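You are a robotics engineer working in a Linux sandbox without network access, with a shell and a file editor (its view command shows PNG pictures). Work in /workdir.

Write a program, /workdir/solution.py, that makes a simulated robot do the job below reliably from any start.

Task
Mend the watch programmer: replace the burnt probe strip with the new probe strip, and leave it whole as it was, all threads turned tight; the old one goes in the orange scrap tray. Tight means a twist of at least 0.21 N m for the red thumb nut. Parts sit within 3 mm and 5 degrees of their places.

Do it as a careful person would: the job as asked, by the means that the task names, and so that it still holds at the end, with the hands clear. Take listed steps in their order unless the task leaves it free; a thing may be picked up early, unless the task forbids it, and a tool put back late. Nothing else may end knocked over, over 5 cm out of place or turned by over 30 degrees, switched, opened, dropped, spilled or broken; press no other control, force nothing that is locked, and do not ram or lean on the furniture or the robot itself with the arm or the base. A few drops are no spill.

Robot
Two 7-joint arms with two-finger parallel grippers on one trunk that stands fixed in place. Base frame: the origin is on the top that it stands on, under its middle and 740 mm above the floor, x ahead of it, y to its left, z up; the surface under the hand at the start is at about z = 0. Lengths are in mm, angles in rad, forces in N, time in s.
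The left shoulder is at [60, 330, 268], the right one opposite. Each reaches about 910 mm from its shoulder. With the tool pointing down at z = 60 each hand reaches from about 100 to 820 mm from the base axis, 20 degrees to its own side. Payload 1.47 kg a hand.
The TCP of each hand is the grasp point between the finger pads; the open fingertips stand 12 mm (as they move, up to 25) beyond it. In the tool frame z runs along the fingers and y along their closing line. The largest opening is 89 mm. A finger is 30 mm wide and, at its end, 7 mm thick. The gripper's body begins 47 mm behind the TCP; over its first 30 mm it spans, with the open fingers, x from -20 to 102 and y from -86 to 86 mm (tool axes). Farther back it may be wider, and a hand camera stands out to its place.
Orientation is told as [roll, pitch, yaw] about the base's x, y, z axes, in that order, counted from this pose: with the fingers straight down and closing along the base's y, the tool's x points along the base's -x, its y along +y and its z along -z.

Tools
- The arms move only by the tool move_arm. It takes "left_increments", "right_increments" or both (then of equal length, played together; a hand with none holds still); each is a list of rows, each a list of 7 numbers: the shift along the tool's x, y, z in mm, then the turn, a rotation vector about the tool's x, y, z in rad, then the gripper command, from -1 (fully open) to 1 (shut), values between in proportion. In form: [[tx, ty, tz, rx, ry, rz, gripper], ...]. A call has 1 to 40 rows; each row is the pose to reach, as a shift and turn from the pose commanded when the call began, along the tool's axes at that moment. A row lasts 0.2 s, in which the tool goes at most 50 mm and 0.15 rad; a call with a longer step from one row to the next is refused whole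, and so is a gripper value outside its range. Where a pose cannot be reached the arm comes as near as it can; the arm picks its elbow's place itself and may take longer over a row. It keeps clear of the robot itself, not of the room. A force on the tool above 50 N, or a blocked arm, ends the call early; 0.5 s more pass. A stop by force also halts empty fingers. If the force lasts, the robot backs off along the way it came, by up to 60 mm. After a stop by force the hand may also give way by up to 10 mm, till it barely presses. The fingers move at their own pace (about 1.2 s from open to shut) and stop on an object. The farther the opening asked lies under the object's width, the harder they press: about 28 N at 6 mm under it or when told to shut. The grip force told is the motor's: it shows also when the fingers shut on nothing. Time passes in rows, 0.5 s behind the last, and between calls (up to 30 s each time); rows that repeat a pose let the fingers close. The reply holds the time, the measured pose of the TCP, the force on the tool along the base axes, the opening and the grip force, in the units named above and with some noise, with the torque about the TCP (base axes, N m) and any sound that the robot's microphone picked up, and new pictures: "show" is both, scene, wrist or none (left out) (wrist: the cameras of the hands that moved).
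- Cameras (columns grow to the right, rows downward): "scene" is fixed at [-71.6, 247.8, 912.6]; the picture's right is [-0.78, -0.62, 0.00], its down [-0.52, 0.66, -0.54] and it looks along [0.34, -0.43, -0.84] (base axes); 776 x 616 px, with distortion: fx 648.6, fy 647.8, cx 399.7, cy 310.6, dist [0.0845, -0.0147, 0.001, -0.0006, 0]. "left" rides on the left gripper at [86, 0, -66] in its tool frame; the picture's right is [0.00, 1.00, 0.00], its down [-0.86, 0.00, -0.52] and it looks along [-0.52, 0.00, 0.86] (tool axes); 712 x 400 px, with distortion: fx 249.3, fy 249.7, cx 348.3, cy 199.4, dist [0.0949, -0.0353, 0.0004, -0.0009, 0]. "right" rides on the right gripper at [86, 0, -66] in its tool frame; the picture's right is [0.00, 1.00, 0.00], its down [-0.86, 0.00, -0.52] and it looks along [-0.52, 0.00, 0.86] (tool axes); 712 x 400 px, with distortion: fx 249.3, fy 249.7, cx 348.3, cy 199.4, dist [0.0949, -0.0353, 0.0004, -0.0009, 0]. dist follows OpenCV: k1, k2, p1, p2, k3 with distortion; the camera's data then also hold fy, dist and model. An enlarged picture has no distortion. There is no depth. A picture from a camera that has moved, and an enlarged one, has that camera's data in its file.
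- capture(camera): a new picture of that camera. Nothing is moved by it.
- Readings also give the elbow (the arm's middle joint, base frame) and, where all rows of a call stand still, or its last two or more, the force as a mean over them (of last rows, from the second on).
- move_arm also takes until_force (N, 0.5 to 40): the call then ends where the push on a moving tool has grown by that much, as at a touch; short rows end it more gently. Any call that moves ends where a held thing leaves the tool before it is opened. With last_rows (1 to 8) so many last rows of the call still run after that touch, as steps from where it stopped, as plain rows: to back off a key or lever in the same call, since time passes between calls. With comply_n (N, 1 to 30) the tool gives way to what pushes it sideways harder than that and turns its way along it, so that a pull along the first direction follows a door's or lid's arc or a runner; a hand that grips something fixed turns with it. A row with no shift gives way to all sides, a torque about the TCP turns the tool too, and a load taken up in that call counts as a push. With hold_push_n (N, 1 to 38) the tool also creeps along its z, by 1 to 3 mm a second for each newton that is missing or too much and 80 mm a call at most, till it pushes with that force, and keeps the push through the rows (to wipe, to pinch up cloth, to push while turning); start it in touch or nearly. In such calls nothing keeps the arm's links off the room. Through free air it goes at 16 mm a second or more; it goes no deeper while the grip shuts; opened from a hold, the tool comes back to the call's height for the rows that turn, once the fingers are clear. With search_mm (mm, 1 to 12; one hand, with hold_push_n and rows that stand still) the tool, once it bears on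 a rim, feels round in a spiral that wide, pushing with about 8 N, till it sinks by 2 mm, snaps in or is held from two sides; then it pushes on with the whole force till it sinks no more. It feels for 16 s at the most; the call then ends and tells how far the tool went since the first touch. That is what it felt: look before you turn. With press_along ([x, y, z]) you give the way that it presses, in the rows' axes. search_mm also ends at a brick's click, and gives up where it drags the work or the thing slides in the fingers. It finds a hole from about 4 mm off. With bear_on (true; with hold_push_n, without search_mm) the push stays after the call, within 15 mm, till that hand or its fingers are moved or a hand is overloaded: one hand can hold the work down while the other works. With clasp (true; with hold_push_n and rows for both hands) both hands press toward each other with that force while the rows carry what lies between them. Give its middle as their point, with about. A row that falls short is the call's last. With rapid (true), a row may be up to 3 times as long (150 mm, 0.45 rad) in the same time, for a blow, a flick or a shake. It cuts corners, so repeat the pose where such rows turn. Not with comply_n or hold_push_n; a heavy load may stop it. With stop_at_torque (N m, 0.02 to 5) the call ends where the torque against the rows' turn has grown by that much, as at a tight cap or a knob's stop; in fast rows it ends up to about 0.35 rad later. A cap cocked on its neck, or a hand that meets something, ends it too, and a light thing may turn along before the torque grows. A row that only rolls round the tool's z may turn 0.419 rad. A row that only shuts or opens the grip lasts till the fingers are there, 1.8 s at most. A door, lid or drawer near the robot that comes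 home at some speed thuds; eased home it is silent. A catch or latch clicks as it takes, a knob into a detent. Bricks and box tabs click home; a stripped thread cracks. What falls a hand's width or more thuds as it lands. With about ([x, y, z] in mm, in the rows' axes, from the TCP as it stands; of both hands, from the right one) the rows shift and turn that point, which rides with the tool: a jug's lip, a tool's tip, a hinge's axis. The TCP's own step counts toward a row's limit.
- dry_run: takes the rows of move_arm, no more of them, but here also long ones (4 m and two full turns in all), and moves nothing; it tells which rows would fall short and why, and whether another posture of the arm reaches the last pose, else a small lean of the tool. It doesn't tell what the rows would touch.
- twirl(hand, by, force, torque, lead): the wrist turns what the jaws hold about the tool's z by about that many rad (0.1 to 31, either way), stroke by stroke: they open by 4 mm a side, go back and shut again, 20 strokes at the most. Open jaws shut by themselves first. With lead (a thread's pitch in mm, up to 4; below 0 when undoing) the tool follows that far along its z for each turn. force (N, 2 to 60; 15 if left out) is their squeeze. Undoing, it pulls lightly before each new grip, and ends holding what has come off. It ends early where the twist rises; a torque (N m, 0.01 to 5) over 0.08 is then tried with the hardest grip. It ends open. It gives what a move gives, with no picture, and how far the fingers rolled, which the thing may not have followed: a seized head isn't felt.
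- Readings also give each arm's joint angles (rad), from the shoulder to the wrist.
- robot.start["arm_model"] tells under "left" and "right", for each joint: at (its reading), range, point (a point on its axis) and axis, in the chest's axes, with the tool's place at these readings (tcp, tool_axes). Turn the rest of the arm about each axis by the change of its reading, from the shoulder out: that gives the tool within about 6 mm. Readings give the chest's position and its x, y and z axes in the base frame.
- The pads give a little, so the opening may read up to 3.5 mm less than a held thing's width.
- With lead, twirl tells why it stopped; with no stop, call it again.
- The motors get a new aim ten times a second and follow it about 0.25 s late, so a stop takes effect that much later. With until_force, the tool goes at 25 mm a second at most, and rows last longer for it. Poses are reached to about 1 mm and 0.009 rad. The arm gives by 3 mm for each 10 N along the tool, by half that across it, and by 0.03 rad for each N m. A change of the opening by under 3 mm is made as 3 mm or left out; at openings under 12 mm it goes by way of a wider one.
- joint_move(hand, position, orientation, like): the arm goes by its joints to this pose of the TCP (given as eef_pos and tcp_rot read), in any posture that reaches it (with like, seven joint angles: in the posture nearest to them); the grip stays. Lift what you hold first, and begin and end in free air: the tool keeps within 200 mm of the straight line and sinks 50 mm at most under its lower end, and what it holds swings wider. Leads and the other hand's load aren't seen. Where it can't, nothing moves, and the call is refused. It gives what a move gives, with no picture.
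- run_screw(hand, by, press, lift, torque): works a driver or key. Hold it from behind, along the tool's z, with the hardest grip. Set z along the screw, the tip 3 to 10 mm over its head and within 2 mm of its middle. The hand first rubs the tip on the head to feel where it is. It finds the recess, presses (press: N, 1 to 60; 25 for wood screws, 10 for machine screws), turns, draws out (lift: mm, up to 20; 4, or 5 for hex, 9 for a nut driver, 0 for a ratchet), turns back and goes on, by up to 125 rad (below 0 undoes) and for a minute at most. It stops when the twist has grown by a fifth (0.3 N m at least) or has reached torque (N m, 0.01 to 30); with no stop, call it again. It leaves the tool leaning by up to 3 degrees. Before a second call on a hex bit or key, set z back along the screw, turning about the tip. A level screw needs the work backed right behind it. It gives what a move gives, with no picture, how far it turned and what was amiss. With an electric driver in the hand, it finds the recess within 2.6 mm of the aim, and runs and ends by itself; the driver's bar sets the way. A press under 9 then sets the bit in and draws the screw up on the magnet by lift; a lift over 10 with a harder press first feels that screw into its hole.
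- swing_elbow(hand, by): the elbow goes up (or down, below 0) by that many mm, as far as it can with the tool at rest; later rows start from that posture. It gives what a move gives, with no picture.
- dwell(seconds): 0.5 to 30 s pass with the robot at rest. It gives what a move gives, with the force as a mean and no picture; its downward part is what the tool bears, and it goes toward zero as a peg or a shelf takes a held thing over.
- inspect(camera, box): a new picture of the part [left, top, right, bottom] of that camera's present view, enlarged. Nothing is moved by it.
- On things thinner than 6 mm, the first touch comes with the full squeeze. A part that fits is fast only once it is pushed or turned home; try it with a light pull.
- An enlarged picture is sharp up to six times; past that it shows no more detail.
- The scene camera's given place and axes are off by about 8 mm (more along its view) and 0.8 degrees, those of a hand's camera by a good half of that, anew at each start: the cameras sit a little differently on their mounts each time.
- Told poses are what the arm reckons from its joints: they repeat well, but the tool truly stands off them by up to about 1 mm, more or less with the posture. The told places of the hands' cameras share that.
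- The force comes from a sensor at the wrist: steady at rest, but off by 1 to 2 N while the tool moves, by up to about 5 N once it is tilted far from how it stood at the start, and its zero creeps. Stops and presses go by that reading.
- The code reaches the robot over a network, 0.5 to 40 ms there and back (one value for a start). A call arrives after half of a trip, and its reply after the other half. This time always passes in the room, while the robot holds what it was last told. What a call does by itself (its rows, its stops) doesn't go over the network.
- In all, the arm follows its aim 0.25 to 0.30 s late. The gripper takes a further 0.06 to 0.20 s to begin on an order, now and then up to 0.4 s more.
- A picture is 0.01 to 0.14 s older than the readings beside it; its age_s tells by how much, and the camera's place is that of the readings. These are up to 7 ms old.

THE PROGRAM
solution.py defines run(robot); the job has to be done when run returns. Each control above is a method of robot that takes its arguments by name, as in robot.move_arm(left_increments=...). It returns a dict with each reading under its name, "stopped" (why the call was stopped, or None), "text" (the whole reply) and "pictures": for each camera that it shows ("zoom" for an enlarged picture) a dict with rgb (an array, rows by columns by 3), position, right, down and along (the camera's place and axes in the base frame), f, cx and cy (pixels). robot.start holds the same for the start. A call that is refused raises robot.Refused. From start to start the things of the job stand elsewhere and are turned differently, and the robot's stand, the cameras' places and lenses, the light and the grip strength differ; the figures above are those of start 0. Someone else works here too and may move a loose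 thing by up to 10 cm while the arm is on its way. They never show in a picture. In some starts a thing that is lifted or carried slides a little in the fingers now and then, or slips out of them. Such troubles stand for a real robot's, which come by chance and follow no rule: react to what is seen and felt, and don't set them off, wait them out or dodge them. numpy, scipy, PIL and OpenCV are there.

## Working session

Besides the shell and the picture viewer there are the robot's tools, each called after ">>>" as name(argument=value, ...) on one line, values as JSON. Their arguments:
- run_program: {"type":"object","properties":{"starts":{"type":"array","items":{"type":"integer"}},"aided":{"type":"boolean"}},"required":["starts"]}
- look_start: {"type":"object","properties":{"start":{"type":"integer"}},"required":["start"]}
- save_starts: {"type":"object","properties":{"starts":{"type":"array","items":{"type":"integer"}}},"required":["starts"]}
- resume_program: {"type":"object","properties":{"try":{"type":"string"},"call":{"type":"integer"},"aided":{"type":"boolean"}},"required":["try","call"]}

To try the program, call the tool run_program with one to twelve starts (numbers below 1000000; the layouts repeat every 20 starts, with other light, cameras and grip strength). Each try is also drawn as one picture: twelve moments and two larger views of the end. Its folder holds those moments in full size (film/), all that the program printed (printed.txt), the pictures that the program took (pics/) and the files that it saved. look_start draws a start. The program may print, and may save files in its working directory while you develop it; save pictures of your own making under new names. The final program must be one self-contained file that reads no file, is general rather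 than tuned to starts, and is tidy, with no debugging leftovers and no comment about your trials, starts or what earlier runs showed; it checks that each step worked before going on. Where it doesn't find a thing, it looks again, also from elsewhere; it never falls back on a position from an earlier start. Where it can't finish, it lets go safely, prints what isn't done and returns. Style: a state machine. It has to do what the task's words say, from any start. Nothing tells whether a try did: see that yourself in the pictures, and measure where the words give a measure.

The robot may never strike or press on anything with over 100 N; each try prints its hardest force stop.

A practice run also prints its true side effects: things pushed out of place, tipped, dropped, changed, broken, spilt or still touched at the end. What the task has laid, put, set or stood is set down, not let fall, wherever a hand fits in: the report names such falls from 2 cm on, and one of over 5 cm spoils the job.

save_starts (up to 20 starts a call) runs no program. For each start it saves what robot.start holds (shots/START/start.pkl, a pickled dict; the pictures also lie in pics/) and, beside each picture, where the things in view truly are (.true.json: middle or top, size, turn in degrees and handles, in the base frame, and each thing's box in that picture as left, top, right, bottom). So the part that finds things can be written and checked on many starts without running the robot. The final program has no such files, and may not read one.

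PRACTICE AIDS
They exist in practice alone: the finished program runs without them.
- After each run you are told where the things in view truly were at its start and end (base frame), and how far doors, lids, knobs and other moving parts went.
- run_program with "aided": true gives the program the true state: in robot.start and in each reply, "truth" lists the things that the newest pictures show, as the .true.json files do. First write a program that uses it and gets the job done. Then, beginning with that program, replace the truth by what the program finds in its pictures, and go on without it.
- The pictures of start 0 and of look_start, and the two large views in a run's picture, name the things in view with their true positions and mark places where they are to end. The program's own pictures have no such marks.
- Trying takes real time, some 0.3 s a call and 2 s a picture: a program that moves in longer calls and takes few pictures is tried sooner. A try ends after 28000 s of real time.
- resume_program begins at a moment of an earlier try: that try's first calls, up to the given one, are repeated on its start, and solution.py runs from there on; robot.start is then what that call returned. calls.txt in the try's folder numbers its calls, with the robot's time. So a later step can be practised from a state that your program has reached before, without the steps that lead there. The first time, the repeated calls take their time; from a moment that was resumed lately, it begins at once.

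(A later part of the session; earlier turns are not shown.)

View /workdir/m0.png

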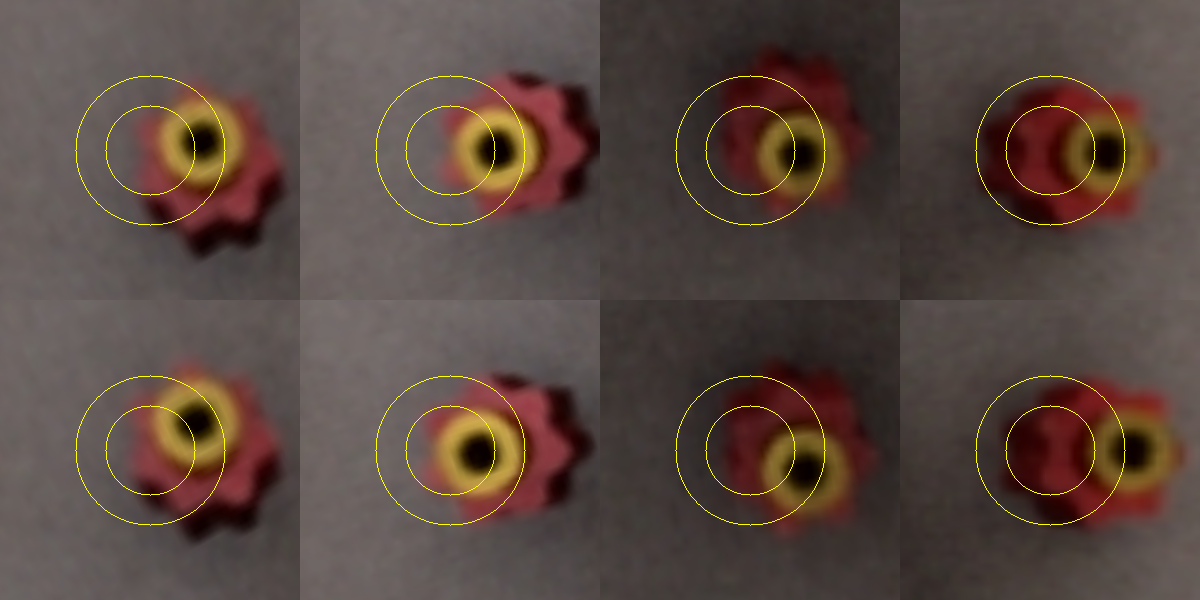

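```bash
cd /workdir && wc -l src/*.py && cat src/00_header.py src/10_frames.py src/20_edges.py
```

```text
   30 src/00_header.py
   92 src/10_frames.py
  231 src/20_edges.py
   81 src/30_shapes.py
  134 src/40_colours.py
  103 src/45_parts.py
  148 src/50_arm.py
   98 src/55_wrench.py
  153 src/60_planning.py
  677 src/70_job.py
 1747 total
"""Mend the watch programmer: swap the burnt probe strip for the new one and build it up again.

Lengths are in mm, angles in rad, forces in N. Poses are 4 x 4 matrices in the base frame. A thing's own
frame lies in the middle of its foot, with x along its length.
"""

import enum
import itertools
from dataclasses import dataclass

import cv2
import numpy as np
from scipy import ndimage
from scipy.spatial.transform import Rotation

PIXEL_MIDDLE = 0.5
MOUNT_DOUBT = np.array([6, 6, 10, 0.01, 0.01, 0.01])
WIDE_OPEN = 89.0


class Setback(Exception):
    """A step that did not go as it should."""


class Slipped(Setback):
    """The held thing has left the fingers."""


class OutOfReach(Setback):
    """The arm falls short of a pose."""


# ---------------------------------------------------------------- frames

UP = np.array([0.0, 0.0, 1.0])
TOOL_AT_ZERO = np.diag([-1.0, 1.0, -1.0])


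def wrap(angle):
    return (angle + np.pi) % (2 * np.pi) - np.pi


def turn(rotvec):
    return Rotation.from_rotvec(np.array(rotvec, float)).as_matrix()


def rotvec(matrix):
    return Rotation.from_matrix(matrix).as_rotvec()


def frame(position=(0, 0, 0), axes=None):
    pose = np.eye(4)
    pose[:3, 3] = position
    if axes is not None:
        pose[:3, :3] = axes
    return pose


def shift(x=0.0, y=0.0, z=0.0):
    return frame((x, y, z))


def spin(x=0.0, y=0.0, z=0.0):
    return frame(axes=turn((x, y, z)))


def flat(x, y, z, yaw):
    return frame((x, y, z), turn((0, 0, yaw)))


def nudge(six):
    """The pose of a shift and a rotation vector."""
    return frame(six[:3], turn(six[3:]))


def inverse(pose):
    return frame(-pose[:3, :3].T @ pose[:3, 3], pose[:3, :3].T)


def apply(pose, points):
    return np.asarray(points, float) @ pose[:3, :3].T + pose[:3, 3]


def heading(pose):
    return np.arctan2(pose[1, 0], pose[0, 0])


def at_height(pose, z):
    return frame((pose[0, 3], pose[1, 3], z), pose[:3, :3])


def raised(pose, by):
    return shift(z=by) @ pose


def levelled(pose, z):
    return flat(*pose[:2, 3], z, heading(pose))


def facing_like(pose, other):
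    """The pose, turned end for end if that brings its heading nearer to the other's."""
    return pose @ spin(z=np.pi * (abs(wrap(heading(pose) - heading(other))) > np.pi / 2))


def tilt(pose):
    return float(np.arccos(np.clip(pose[2, 2], -1, 1)))


def apart(a, b):
    """Level distance between two poses or points."""
    a, b = (np.asarray(p, float) for p in (a, b))
    a, b = (p[:2, 3] if p.ndim == 2 else p[:2] for p in (a, b))
    return float(np.linalg.norm(a - b))


def downward(x, y, z, azimuth):
    """A tool pose with the fingers down and the camera on the side of the azimuth."""
    return flat(x, y, z, azimuth) @ spin(x=np.pi)


def corners(low, high):
    return np.array(list(itertools.product(*zip(low, high))), float)


# ---------------------------------------------------------------- pictures and edge fitting

class Camera:
    """What is learnt about a camera: its error on the mount, in its own axes, and how it sees the table."""

    def __init__(self):
        self.error = np.zeros(6)
        self.table = None


class View:
    """A picture, with the pose that it was taken from and the boxes that block its sight."""

    def __init__(self, picture, camera, blinds=()):
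        self.rgb = np.asarray(picture["rgb"], np.float32)
        self.smooth = cv2.GaussianBlur(self.rgb, (0, 0), 0.8)
        self.size = np.array(self.rgb.shape[1::-1])
        axes = np.column_stack([picture[key] for key in ("right", "down", "along")])
        self.told = frame(picture["position"], turn(rotvec(axes)))
        self.focal = np.array([picture["f"], picture.get("fy", picture["f"])])
        self.centre = np.array([picture["cx"], picture["cy"]]) - PIXEL_MIDDLE
        self.lens = np.array(picture.get("dist", np.zeros(5)), float)
        self.camera = camera
        self.blinds = list(blinds)

    @property
    def pose(self):
        return self.told @ nudge(self.camera.error)

    def pixels(self, local):
        """Pixels of points in the camera's axes; far off the picture for what it can't see."""
        depth = np.maximum(local[..., 2], 1e-3)
        x, y = local[..., 0] / depth, local[..., 1] / depth
        k1, k2, p1, p2, k3 = self.lens
        r2 = x * x + y * y
        bend = 1 + r2 * (k1 + r2 * (k2 + r2 * k3))
        bent = np.stack([x * bend + 2 * p1 * x * y + p2 * (r2 + 2 * x * x),
                         y * bend + 2 * p2 * x * y + p1 * (r2 + 2 * y * y)], -1)
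        return np.where((r2 < 2.9)[..., None], bent * self.focal + self.centre, -1e4)

    def project(self, points):
        return self.pixels(apply(inverse(self.pose), points))

    def on_level(self, pixels, z):
        """Where the rays of these pixels meet the level z."""
        matrix = np.array([[self.focal[0], 0, self.centre[0]], [0, self.focal[1], self.centre[1]], [0, 0, 1]])
        plain = cv2.undistortPoints(np.asarray(pixels, float).reshape(-1, 1, 2), matrix, self.lens)[:, 0]
        pose = self.pose
        rays = np.column_stack([plain, np.ones(len(plain))]) @ pose[:3, :3].T
        return pose[:3, 3] + rays * (z - pose[2, 3]) / np.minimum(rays[:, 2:], -1e-3)

    def sees(self, points, blinds=(), margin=2):
        """Which points lie in the picture with no blind (pose, low, high) in front of them."""
        pixels = self.project(points)
        clear = np.all((pixels >= margin) & (pixels < self.size - 1 - margin), -1)
        for pose, low, high in self.blinds + list(blinds):
            back = inverse(pose)
            eye = apply(back, self.pose[:3, 3])
            rays = apply(back, points) - eye
            rays[np.abs(rays) < 1e-9] = 1e-9
            near, far = (np.array(low) - eye) / rays, (np.array(high) - eye) / rays
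            enter, leave = np.minimum(near, far).max(-1), np.maximum(near, far).min(-1)
            clear &= ~((enter < leave) & (enter < 1) & (leave > 0))
        return clear

    def sample(self, image, pixels):
        return cv2.remap(image, pixels.astype(np.float32), None, cv2.INTER_LINEAR, borderMode=cv2.BORDER_REPLICATE)


class Shape:
    """A thing's visible edges, as points with a tangent and the normals of the faces that show them."""

    def __init__(self):
        self.edges = np.zeros((0, 4, 3))
        self.solids = []

    def line(self, start, end, face, other=None, spacing=4.0):
        start, end = np.array(start, float), np.array(end, float)
        length = np.linalg.norm(end - start)
        count = int(np.clip(length / spacing, 5, 40))
        rows = [(start + (end - start) * t, (end - start) / length, face, face if other is None else other)
                for t in (np.arange(count) + 1.0) / (count + 1)]
        self.edges = np.concatenate([self.edges, np.array(rows, float)])
        return self

    def loop(self, points, face=UP):
        """A closed, smooth outline of a flat face."""
        tangents = np.roll(points, -1, 0) - np.roll(points, 1, 0)
        tangents /= np.linalg.norm(tangents, axis=1)[:, None]
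        faces = np.tile(face, (len(points), 1))
        self.edges = np.concatenate([self.edges, np.stack([points, tangents, faces, faces], 1)])
        return self

    def circle(self, x, y, z, radius, count=12, face=UP):
        angles = np.arange(count) * 2 * np.pi / count
        return self.loop(np.column_stack([x + radius * np.cos(angles), y + radius * np.sin(angles),
                                          np.full(count, z)]), face)

    def solid(self, low, high):
        self.solids.append((np.array(low) + 0.3, np.array(high) - 0.3))
        return self

    def block(self, length, width, foot, top, foot_edges=True):
        ring = np.array([(-1, -1, 0), (1, -1, 0), (1, 1, 0), (-1, 1, 0)]) * (length / 2, width / 2, 0)
        for start, end in zip(ring, np.roll(ring, -1, 0)):
            outward = (start + end) / np.linalg.norm(start + end)
            self.line(start + top * UP, end + top * UP, UP, outward)
            if foot_edges:
                self.line(start + foot * UP, end + foot * UP, outward, spacing=12.0)
        return self.solid((-length / 2, -width / 2, foot), (length / 2, width / 2, top))

    def add(self, other, x=0.0, z=0.0):
        edges = other.edges.copy()
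        edges[:, 0] += (x, 0, z)
        self.edges = np.concatenate([self.edges, edges])
        self.solids += [(low + (x, 0, z), high + (x, 0, z)) for low, high in other.solids]
        return self


class Scan:
    """How sharp the picture's steps are across each visible edge point, up to reach mm from it."""

    STEP = 0.5

    def __init__(self, view, shape, pose, reach):
        self.view = view
        points = apply(pose, shape.edges[:, 0])
        tangents, faces, others = (shape.edges[:, k] @ pose[:3, :3].T for k in (1, 2, 3))
        sight = view.pose[:3, 3] - points
        distance = np.linalg.norm(sight, axis=1)
        facing = np.maximum((sight * faces).sum(1), (sight * others).sum(1)) / distance
        keep = (facing > 0.12) & view.sees(points, [(pose, *solid) for solid in shape.solids], margin=4)
        self.count = int(keep.sum())
        if not self.count:
            return
        self.local = shape.edges[keep, 0]
        self.lengthwise = np.abs(shape.edges[keep, 1, 0]) > 0.95
        self.origin = view.project(points[keep])
        along = view.project(points[keep] + 0.2 * tangents[keep]) - self.origin
        along /= np.linalg.norm(along, axis=1)[:, None] + 1e-9
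        self.across = along[:, ::-1] * (1, -1)
        self.scale = view.focal[0] / apply(inverse(view.pose), points[keep])[:, 2]
        self.half = int(min(reach * self.scale.max() + 3, 90) / self.STEP)
        self.offsets = np.arange(-self.half, self.half + 1) * self.STEP
        pixels = self.origin[:, None] + self.across[:, None] * self.offsets[:, None]
        colours = sum(view.sample(view.smooth, pixels + side * along[:, None]) for side in (-1.5, 0, 1.5)) / 3
        self.steps = np.linalg.norm(np.gradient(colours, self.STEP, axis=1), axis=2)
        self.dazzled = colours[:, np.abs(self.offsets) <= 2].min((1, 2)) > 245

    def offset(self, pose, error):
        """How far across its edge each point lies, in pixels, with this pose and camera error."""
        local = apply(inverse(self.view.told @ nudge(error)) @ pose, self.local)
        return ((self.view.pixels(local) - self.origin) * self.across).sum(1)

    def slopes(self, pose, of_camera=False):
        error = self.view.camera.error
        tiny = np.diag([1e-2] * 3 + [1e-4] * 3)
        moved = [self.offset(pose, error + d) if of_camera else self.offset(pose @ nudge(d), error) for d in tiny]
        return (np.column_stack(moved) - self.offset(pose, error)[:, None]) / tiny.diagonal()

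    def peaks(self):
        inner = self.steps[:, 1:-1]
        tops = (inner >= self.steps[:, :-2]) & (inner > self.steps[:, 2:]) & (inner > 2.5)
        return np.pad(np.where(tops, inner / (inner + 8), 0), ((0, 0), (1, 1)))

    def match(self, tolerance):
        """The likeliest step near each point: its offset in pixels and a weight."""
        width = np.maximum(tolerance * self.scale, 0.8)[:, None]
        merit = self.peaks() * np.exp(-0.5 * (self.offsets / width) ** 2)
        rows, best = np.arange(self.count), np.clip(merit.argmax(1), 1, 2 * self.half - 1)
        before, top, after = (self.steps[rows, best + k] for k in (-1, 0, 1))
        finer = np.clip(0.5 * (before - after) / np.minimum(before - 2 * top + after, -1e-6), -1, 1)
        return self.offsets[best] + finer * self.STEP, merit[rows, best]


def vote(shape, pose, views, spans, pitch=1.5):
    """The pose, on a grid of spans about the given one, that lays most edges on steps of the pictures."""
    lever = np.abs(shape.edges[:, 0, :2]).max()
    units = [pitch] * 3 + [pitch / lever] * 3
    axes = [np.arange(-round(span / unit), round(span / unit) + 1) * unit for span, unit in zip(spans, units)]
    grid = np.stack(np.meshgrid(*axes, indexing="ij"), -1).reshape(-1, 6).astype(np.float32)
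    reach = max(spans[:3]) + lever * max(spans[3:]) + pitch
    votes = np.zeros(len(grid))
    for view in views:
        scan = Scan(view, shape, pose, reach)
        if not scan.count:
            continue
        blur = 0.6 * pitch * np.median(scan.scale) / scan.STEP
        lobe = -0.5 * (np.arange(-int(2 * blur) - 1, int(2 * blur) + 2) / blur) ** 2
        merit = np.exp(ndimage.grey_dilation(np.log(scan.peaks() + 1e-6), structure=lobe[None]))
        for row, slope in zip(merit, scan.slopes(pose).astype(np.float32)):
            votes += row[np.clip(np.rint(grid @ slope / scan.STEP).astype(int) + scan.half, 0, 2 * scan.half)]
    return pose @ nudge(grid[np.argmax(votes - 1e-3 * np.abs(grid / units).sum(1))])


def refine(shape, pose, views, freedom, tolerances=(1.5, 1.0, 0.6, 0.4), camera=None, seeds=None):
    """Fit the pose to the edges, and with a camera its error too. Gives the pose and the share that fits.

    freedom holds the pose's expected errors in its own axes; seeds, a pose for each view to start matching from.
    The edges along the thing make up only half of the share, as they also fit where it is shifted lengthwise.
    """
    doubt = np.r_[np.maximum(freedom, 1e-7), MOUNT_DOUBT if camera else np.full(6, 1e-7)]
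    change = np.r_[np.zeros(6), camera.error if camera else np.zeros(6)]
    share = 0.0
    for tolerance in tolerances:
        scans = [Scan(view, shape, seed, 3 * tolerance) for view, seed in zip(views, seeds or [pose] * len(views))]
        found = [(scan, *scan.match(tolerance)) for scan in scans if scan.count]
        if not found:
            return pose, 0.0
        for sweep in range(4):
            normal, pull, fits = np.diag(doubt ** -2.0), -change / doubt ** 2, []
            for scan, offsets, merit in found:
                miss = offsets - scan.offset(pose, scan.view.camera.error)
                slopes = np.hstack([scan.slopes(pose),
                                    scan.slopes(pose, True) if camera else np.zeros((scan.count, 6))])
                width = np.maximum(0.5 * tolerance * scan.scale, 0.4) * (30 if seeds and sweep == 0 else 1)
                weight = merit / (1 + (miss / width) ** 2) / np.maximum(0.5 * scan.scale, 1.0) ** 2
                normal += slopes.T @ (slopes * weight[:, None])
                pull += slopes.T @ (weight * miss)
                fits.append((merit > 0.05) & (np.abs(miss) < np.maximum(0.6 * scan.scale, 0.8)))
            step = np.linalg.solve(normal, pull)
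            change += step
            pose = pose @ nudge(step[:6])
            if camera:
                camera.error = change[6:].copy()
        fits = np.concatenate(fits)
        lengthwise, counts = np.hstack([(scan.lengthwise, 1 - 0.7 * scan.dazzled) for scan, _, _ in found])
        seeds, share = None, np.mean([fits[lengthwise == k].sum() / max(counts[lengthwise == k].sum(), 8) for k in (0, 1)])
    return pose, float(share)
```

```bash
cd /workdir && cat src/30_shapes.py src/40_colours.py src/45_parts.py
```

```text
# ---------------------------------------------------------------- what the things look like

STUD_X, STUD_TOP = 115.0, 100.0
NESTS_X = (-75.0, -25.0, 25.0, 75.0)
LEAFLET_WIDTH, LEAFLET_SLOPE, LEAFLET_LEAN = 420.0, 306.0, np.radians(60)


def rounded(length, width, radius, x, z):
    """Points on the corners of a rounded rectangle."""
    angles = np.concatenate([np.radians(np.linspace(1, 89, 5) + 90 * quarter) for quarter in range(4)])
    ring = np.column_stack([np.cos(angles), np.sin(angles)])
    ring = radius * ring + np.sign(ring) * (length / 2 - radius, width / 2 - radius)
    return np.column_stack([ring[:, 0] + x, ring[:, 1], np.full(len(ring), z)])


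def base_shape():
    shape = Shape().block(277.6, 108, 0, 35, foot_edges=False)
    for x in NESTS_X:
        shape.circle(x, -43.8, 35.6, 2.5, count=8)
    for end in (-1, 1):
        shape.circle(end * STUD_X, 0, 47, 9, count=16).circle(end * STUD_X, 0, STUD_TOP - 0.3, 2.95)
        shape.solid((end * STUD_X - 4, -4, 47), (end * STUD_X + 4, 4, STUD_TOP - 0.3))
        for side in (-1, 1):
            shape.line((end * 98.8, side * 5.6, 40), (end * 98.8, side * 18.7, 40), UP)
            shape.line((end * 85.7, side * 18.7, 40), (end * 98.8, side * 18.7, 40), UP)
    return shape


def strip_shape():
    shape = Shape().block(190, 30, 0, 11.6)
    for x in NESTS_X:
        shape.loop(rounded(13, 5, 1, x, 14.3)[[0, 4, 5, 9, 10, 14, 15, 19]])
    return shape


def module_shape():
    return Shape().loop(rounded(27.5, 33.2, 5, 0, 11)).solid((-15, -18, 0), (15, 18, 10))


def plate_shape():
    shape = Shape().block(256, 54, 0, 8).circle(-STUD_X, 0, 8, 4.8, count=16).circle(STUD_X, 0, 8, 4.8, count=16)
    for x in NESTS_X:
        shape.add(module_shape(), x, 8)
    return shape


def bar_shape():
    return Shape().block(255.6, 23.6, 6.8, 18).circle(-STUD_X, 0, 18, 5.25, count=16).circle(STUD_X, 0, 18, 5.25, count=16)


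def nut_shape(lobes=True):
    shape = Shape().circle(0, 0, 19, 4.3, count=16)
    if not lobes:
        return shape.solid((-14, -14, 7), (14, 14, 19))
    angles = np.arange(56) * 2 * np.pi / 56
    radii = 13.5 + 1.63 * np.cos(7 * angles)
    return shape.loop(np.column_stack([radii * np.cos(angles), radii * np.sin(angles), np.full(56, 19)]))


def tray_shape():
    shape = Shape().loop(rounded(259, 118, 25, 0, 33))
    for side in (-1, 1):
        shape.line((-105, side * 59, 33), (105, side * 59, 33), UP)
        shape.line((side * 129.5, -35, 33), (side * 129.5, 35, 33), UP)
    return shape


def leaflet_shape():
    face = spin(x=LEAFLET_LEAN)
    ring = apply(face, np.array([(-0.5, 0, 0), (0.5, 0, 0), (0.5, 1, 0), (-0.5, 1, 0)]) * (LEAFLET_WIDTH, LEAFLET_SLOPE, 0))
    shape = Shape()
    for start, end in zip(ring, np.roll(ring, -1, 0)):
        shape.line(start, end, face[:3, 2])
    return shape


def whole_shape():
    shape = base_shape().add(plate_shape(), z=47).add(bar_shape(), z=66)
    return shape.add(nut_shape(lobes=False), -STUD_X, 84).add(nut_shape(lobes=False), STUD_X, 84)


# ---------------------------------------------------------------- finding things by their colour

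TABLE_BROWN = np.array([112.0, 93.0, 78.0], np.float32)


def ramp(value, low, high):
    return np.clip((value - low) / (high - low), 0, 1)


def table_colour(view):
    """The commonest colour of the table in front of the robot."""
    points = np.stack(np.meshgrid(np.arange(100, 460, 8.0), np.arange(-420, 420, 8.0), [0.0]), -1).reshape(-1, 3)
    colours = view.sample(view.smooth, view.project(points[view.sees(points)])[None])[0]
    logs = np.log(colours[colours[:, 0] > colours[:, 2]] + 5)
    logs = logs[::len(logs) // 400 + 1]
    tones = np.column_stack([0.25 * logs[:, 1], logs[:, 0] - logs[:, 1], logs[:, 1] - logs[:, 2]])
    near = np.linalg.norm(tones[:, None] - tones, axis=2) < 0.07
    return np.exp(np.median(logs[near[near.sum(1).argmax()]], 0)) - 5


def balanced(view):
    """The picture's channels as if the table had its usual brown."""
    return np.moveaxis((view.smooth + 3) * (TABLE_BROWN + 3) / (view.camera.table + 3), 2, 0)


def red(view):
    r, g, b = balanced(view)
    return ramp((r - np.maximum(g, b)) / r, 0.25, 0.4) * ramp((g - b) / r, 0.2, 0.13) * ramp(r, 40, 70)


def orange(view):
    r, g, b = balanced(view)
    return ramp((r - b) / r, 0.42, 0.55) * ramp((g - b) / r, 0.12, 0.19) * ramp(r, 60, 100)


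def green(view):
    r, g, b = balanced(view)
    return ramp((g - np.maximum(r, b)) / g, 0.0, 0.12) * ramp(g, 20, 35)


def brown(view):
    r, g, b = np.log(balanced(view) / (TABLE_BROWN[:, None, None] + 3))
    return ramp(np.hypot(r - g, g - b), 0.11, 0.06) * ramp(np.abs(g + 0.1), 0.7, 0.5)


def pale(view):
    r, g, b = balanced(view)
    washed_out = ramp(view.smooth.min(2), 240, 250)
    return np.maximum(ramp(g, 105, 135) * ramp(b / r, 0.72, 0.8), washed_out)


def not_brown(view):
    return 1 - brown(view)


class Chart:
    """A level grid over a part of the table, which pictures are laid onto."""

    def __init__(self, low=(0, -840), high=(800, 620), cell=4.0):
        self.low, self.cell = np.array(low, float), cell
        self.points = np.stack(np.meshgrid(*(np.arange(a, b, cell) for a, b in zip(low, high)), [0.0],
                                           indexing="ij"), -1)[:, :, 0]

    @classmethod
    def around(cls, pose, reach, cell=3.0):
        return cls(pose[:2, 3] - reach, pose[:2, 3] + reach, cell)

    def paint(self, view, colour, level, blinds=()):
        """How much of the colour each cell has; NaN where the view doesn't see it."""
        points = self.points + level * UP
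        amount = view.sample(colour(view).astype(np.float32), view.project(points))
        return np.where(view.sees(points, blinds), amount, np.nan)

    def at(self, image, points):
        cells = np.rint((points[..., :2] - self.low) / self.cell).astype(int)
        inside = np.all((cells >= 0) & (cells < image.shape), -1)
        cells[~inside] = 0
        return image[cells[..., 0], cells[..., 1]] * inside

    def best(self, image, patches, rims, yaws):
        """The pose where the image is full in the patches and empty in the rims: boxes (x, y, length, width)."""
        reach = max(np.hypot(abs(x) + length / 2, abs(y) + width / 2) for x, y, length, width in rims)
        steps = np.arange(-int(reach / self.cell), int(reach / self.cell) + 1) * self.cell
        grid = np.stack(np.meshgrid(steps, steps, [0.0], indexing="ij"), -1)[:, :, 0]
        found = []
        for yaw in yaws:
            local = apply(spin(z=-yaw), grid)
            inner, outer = (np.max([ramp(length / 2 - np.abs(local[..., 0] - x), -self.cell / 2, self.cell / 2)
                                    * ramp(width / 2 - np.abs(local[..., 1] - y), -self.cell / 2, self.cell / 2)
                                    for x, y, length, width in boxes], 0) for boxes in (patches, rims))
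            outer = outer * (1 - inner)
            scores = cv2.filter2D(image.astype(np.float32), -1, inner / inner.sum() - outer / outer.sum(),
                                  borderType=cv2.BORDER_REPLICATE)
            cell = np.unravel_index(scores.argmax(), scores.shape)
            found.append((float(scores[cell]), flat(*self.points[cell], yaw)))
        return max(found, key=lambda pair: pair[0])


@dataclass
class Blot:
    """A thing from afar: patches of one colour, each of this size, at these places along it."""

    colour: object
    top: float
    length: float
    width: float
    places: tuple = (0.0,)

    def find(self, views, chart, foot=0.0, blinds=()):
        """The best match in any of the views: a score up to 1, and the pose."""
        patches = [(x, 0, self.length, self.width) for x in self.places]
        rims = [(x, 0, self.length + 28, self.width + 28) for x in self.places]
        is_round = np.ptp(self.places) + self.length == self.width
        yaws = np.linspace(0, np.pi, 1 if is_round else 48, endpoint=False)
        images = [np.nan_to_num(chart.paint(view, self.colour, foot + self.top, blinds), nan=0.2) for view in views]
        score, pose = max((chart.best(image, patches, rims, yaws) for image in images), key=lambda pair: pair[0])
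        return score, at_height(pose, foot)


NUT_PAIR = Blot(red, 100, 26, 26, (-STUD_X, STUD_X))
TRAY_BLOT = Blot(orange, 28, 256, 116)


def find_leaflet(views, device):
    """The leaflet behind the device, first by its foot edge, then by its outline: a score and the pose."""
    chart = Chart.around(device @ shift(y=200), 520, cell=5.0)
    images = np.array([chart.paint(view, lambda v: pale(v) - brown(v), 0) for view in views])
    image = np.nansum(images, 0) / np.maximum(np.isfinite(images).sum(0), 1)
    image[apply(inverse(device), chart.points)[..., 1] < 0] = 0
    score, pose = chart.best(image / 2, [(0, 15, LEAFLET_WIDTH, 30)], [(0, 5, LEAFLET_WIDTH + 120, 50)],
                             heading(device) + np.linspace(-0.5, 0.5, 41))
    return score, vote(leaflet_shape(), pose, views, (16, 16, 0, 0, 0, 0.05), pitch=4)


# ---------------------------------------------------------------- the parts

@dataclass(eq=False)
class Kind:
    """What a kind of part looks like and how it is held."""

    shape: Shape
    blot: Blot
    size: tuple          # length, width, height
    grip_height: float   # of the TCP above its foot
    grip_places: tuple   # of the TCP along it, toward the camera; the best one first
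    symmetry: int        # how many ways round it fits
    entry: float         # how far above its seat it meets the studs or the brackets

    @property
    def opening(self):
        return self.size[1] + 22

    @property
    def squeeze(self):
        """The opening for a full grip; not narrower, so that empty fingers catch nothing else."""
        return self.size[1] - 8

    def is_between(self, opening):
        """Whether fingers that have shut to this opening have the part."""
        return -4 < opening - self.size[1] < 2.5

    @property
    def box(self):
        length, width, height = self.size
        return np.array([-length / 2, -width / 2, 0]), np.array([length / 2, width / 2, height])

    @property
    def ends(self):
        return np.array([(end * (self.size[0] / 2 - 15), 0, 0) for end in (-1, 1)])

    @property
    def underside(self):
        length, width, _ = self.size
        return np.array([(x, y, 0) for x in np.linspace(-length / 2, length / 2, int(length / 20) + 2)
                         for y in (-width / 2, 0, width / 2)])


NUT = Kind(nut_shape(), Blot(red, 16, 26, 26), (30, 30, 19), 28.0, (0,), 7, 16.0)
BAR = Kind(bar_shape(), Blot(not_brown, 14, 256, 26), (256, 24, 18), 30.0, (0, 12, -12), 2, 27.2)
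PLATE = Kind(plate_shape(), Blot(not_brown, 8, 256, 54), (256, 54, 19), 22.5, (0, 8, -8), 1, 53.0)
STRIP = Kind(strip_shape(), Blot(green, 10, 190, 30), (190, 30, 20), 26.0, (0, 15, 30, 45, 60, -20, -40, -60), 2, 5.0)


class Place(enum.Enum):
    SEAT = "on the programmer"
    TABLE = "on the table"
    TRAY = "in the scrap tray"


@dataclass(eq=False)
class Part:
    name: str
    kind: Kind
    seat: np.ndarray         # in the programmer's frame
    place: Place = None      # None while it is in none of them
    pose: np.ndarray = None
    twist: float = 0.0       # what a nut has been turned up to


@dataclass
class Step:
    part: Part
    place: Place
    twist: float = 0.0       # to turn a seated nut up to
    slack: float = 0.0       # the angle to turn it back by after that

    @property
    def done(self):
        return self.part.place is self.place and self.part.twist >= self.twist

    def __str__(self):
        return f"{self.part.name} " + (f"turned up to {self.twist} N m" if self.twist else self.place.value)


def fit(kind, guess, views, spans, freedom):
    """The pose of a part near the guess by its edges, and the share of them that fits."""
    phases = np.linspace(-1, 1, 6, endpoint=False) * np.pi / 7 if kind is NUT else [0]
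    fits = [refine(kind.shape, vote(kind.shape, guess @ spin(z=phase), views, spans), views, freedom)
            for phase in phases]
    return max(fits, key=lambda pair: pair[1])


def calibrate(views, guess, camera):
    """Find a camera's error from its views of the whole programmer. Gives that one's pose and the share that fits."""
    shape = whole_shape()
    seeds = []
    for view in views:
        rough = vote(shape, guess, [view], (27, 27, 21, 0, 0, 0.05), pitch=3)
        rough = vote(shape, rough, [view], (6, 6, 6, 0, 0, 0.025))
        seeds.append(refine(shape, rough, [view], (5, 5, 5, 0.015, 0.015, 0.02)))
    best = max(share for _, share in seeds)
    good = [k for k, (_, share) in enumerate(seeds) if share >= 0.85 * best]
    pose, _ = refine(shape, guess, [views[k] for k in good], (20, 20, 0, 0, 0, 0.05), (1, 1, 0.6), camera,
                     [seeds[k][0] for k in good])
    return refine(shape, pose, views, (3, 3, 0, 0, 0, 0.02), (1.5, 1, 0.6, 0.4, 0.4), camera)
```

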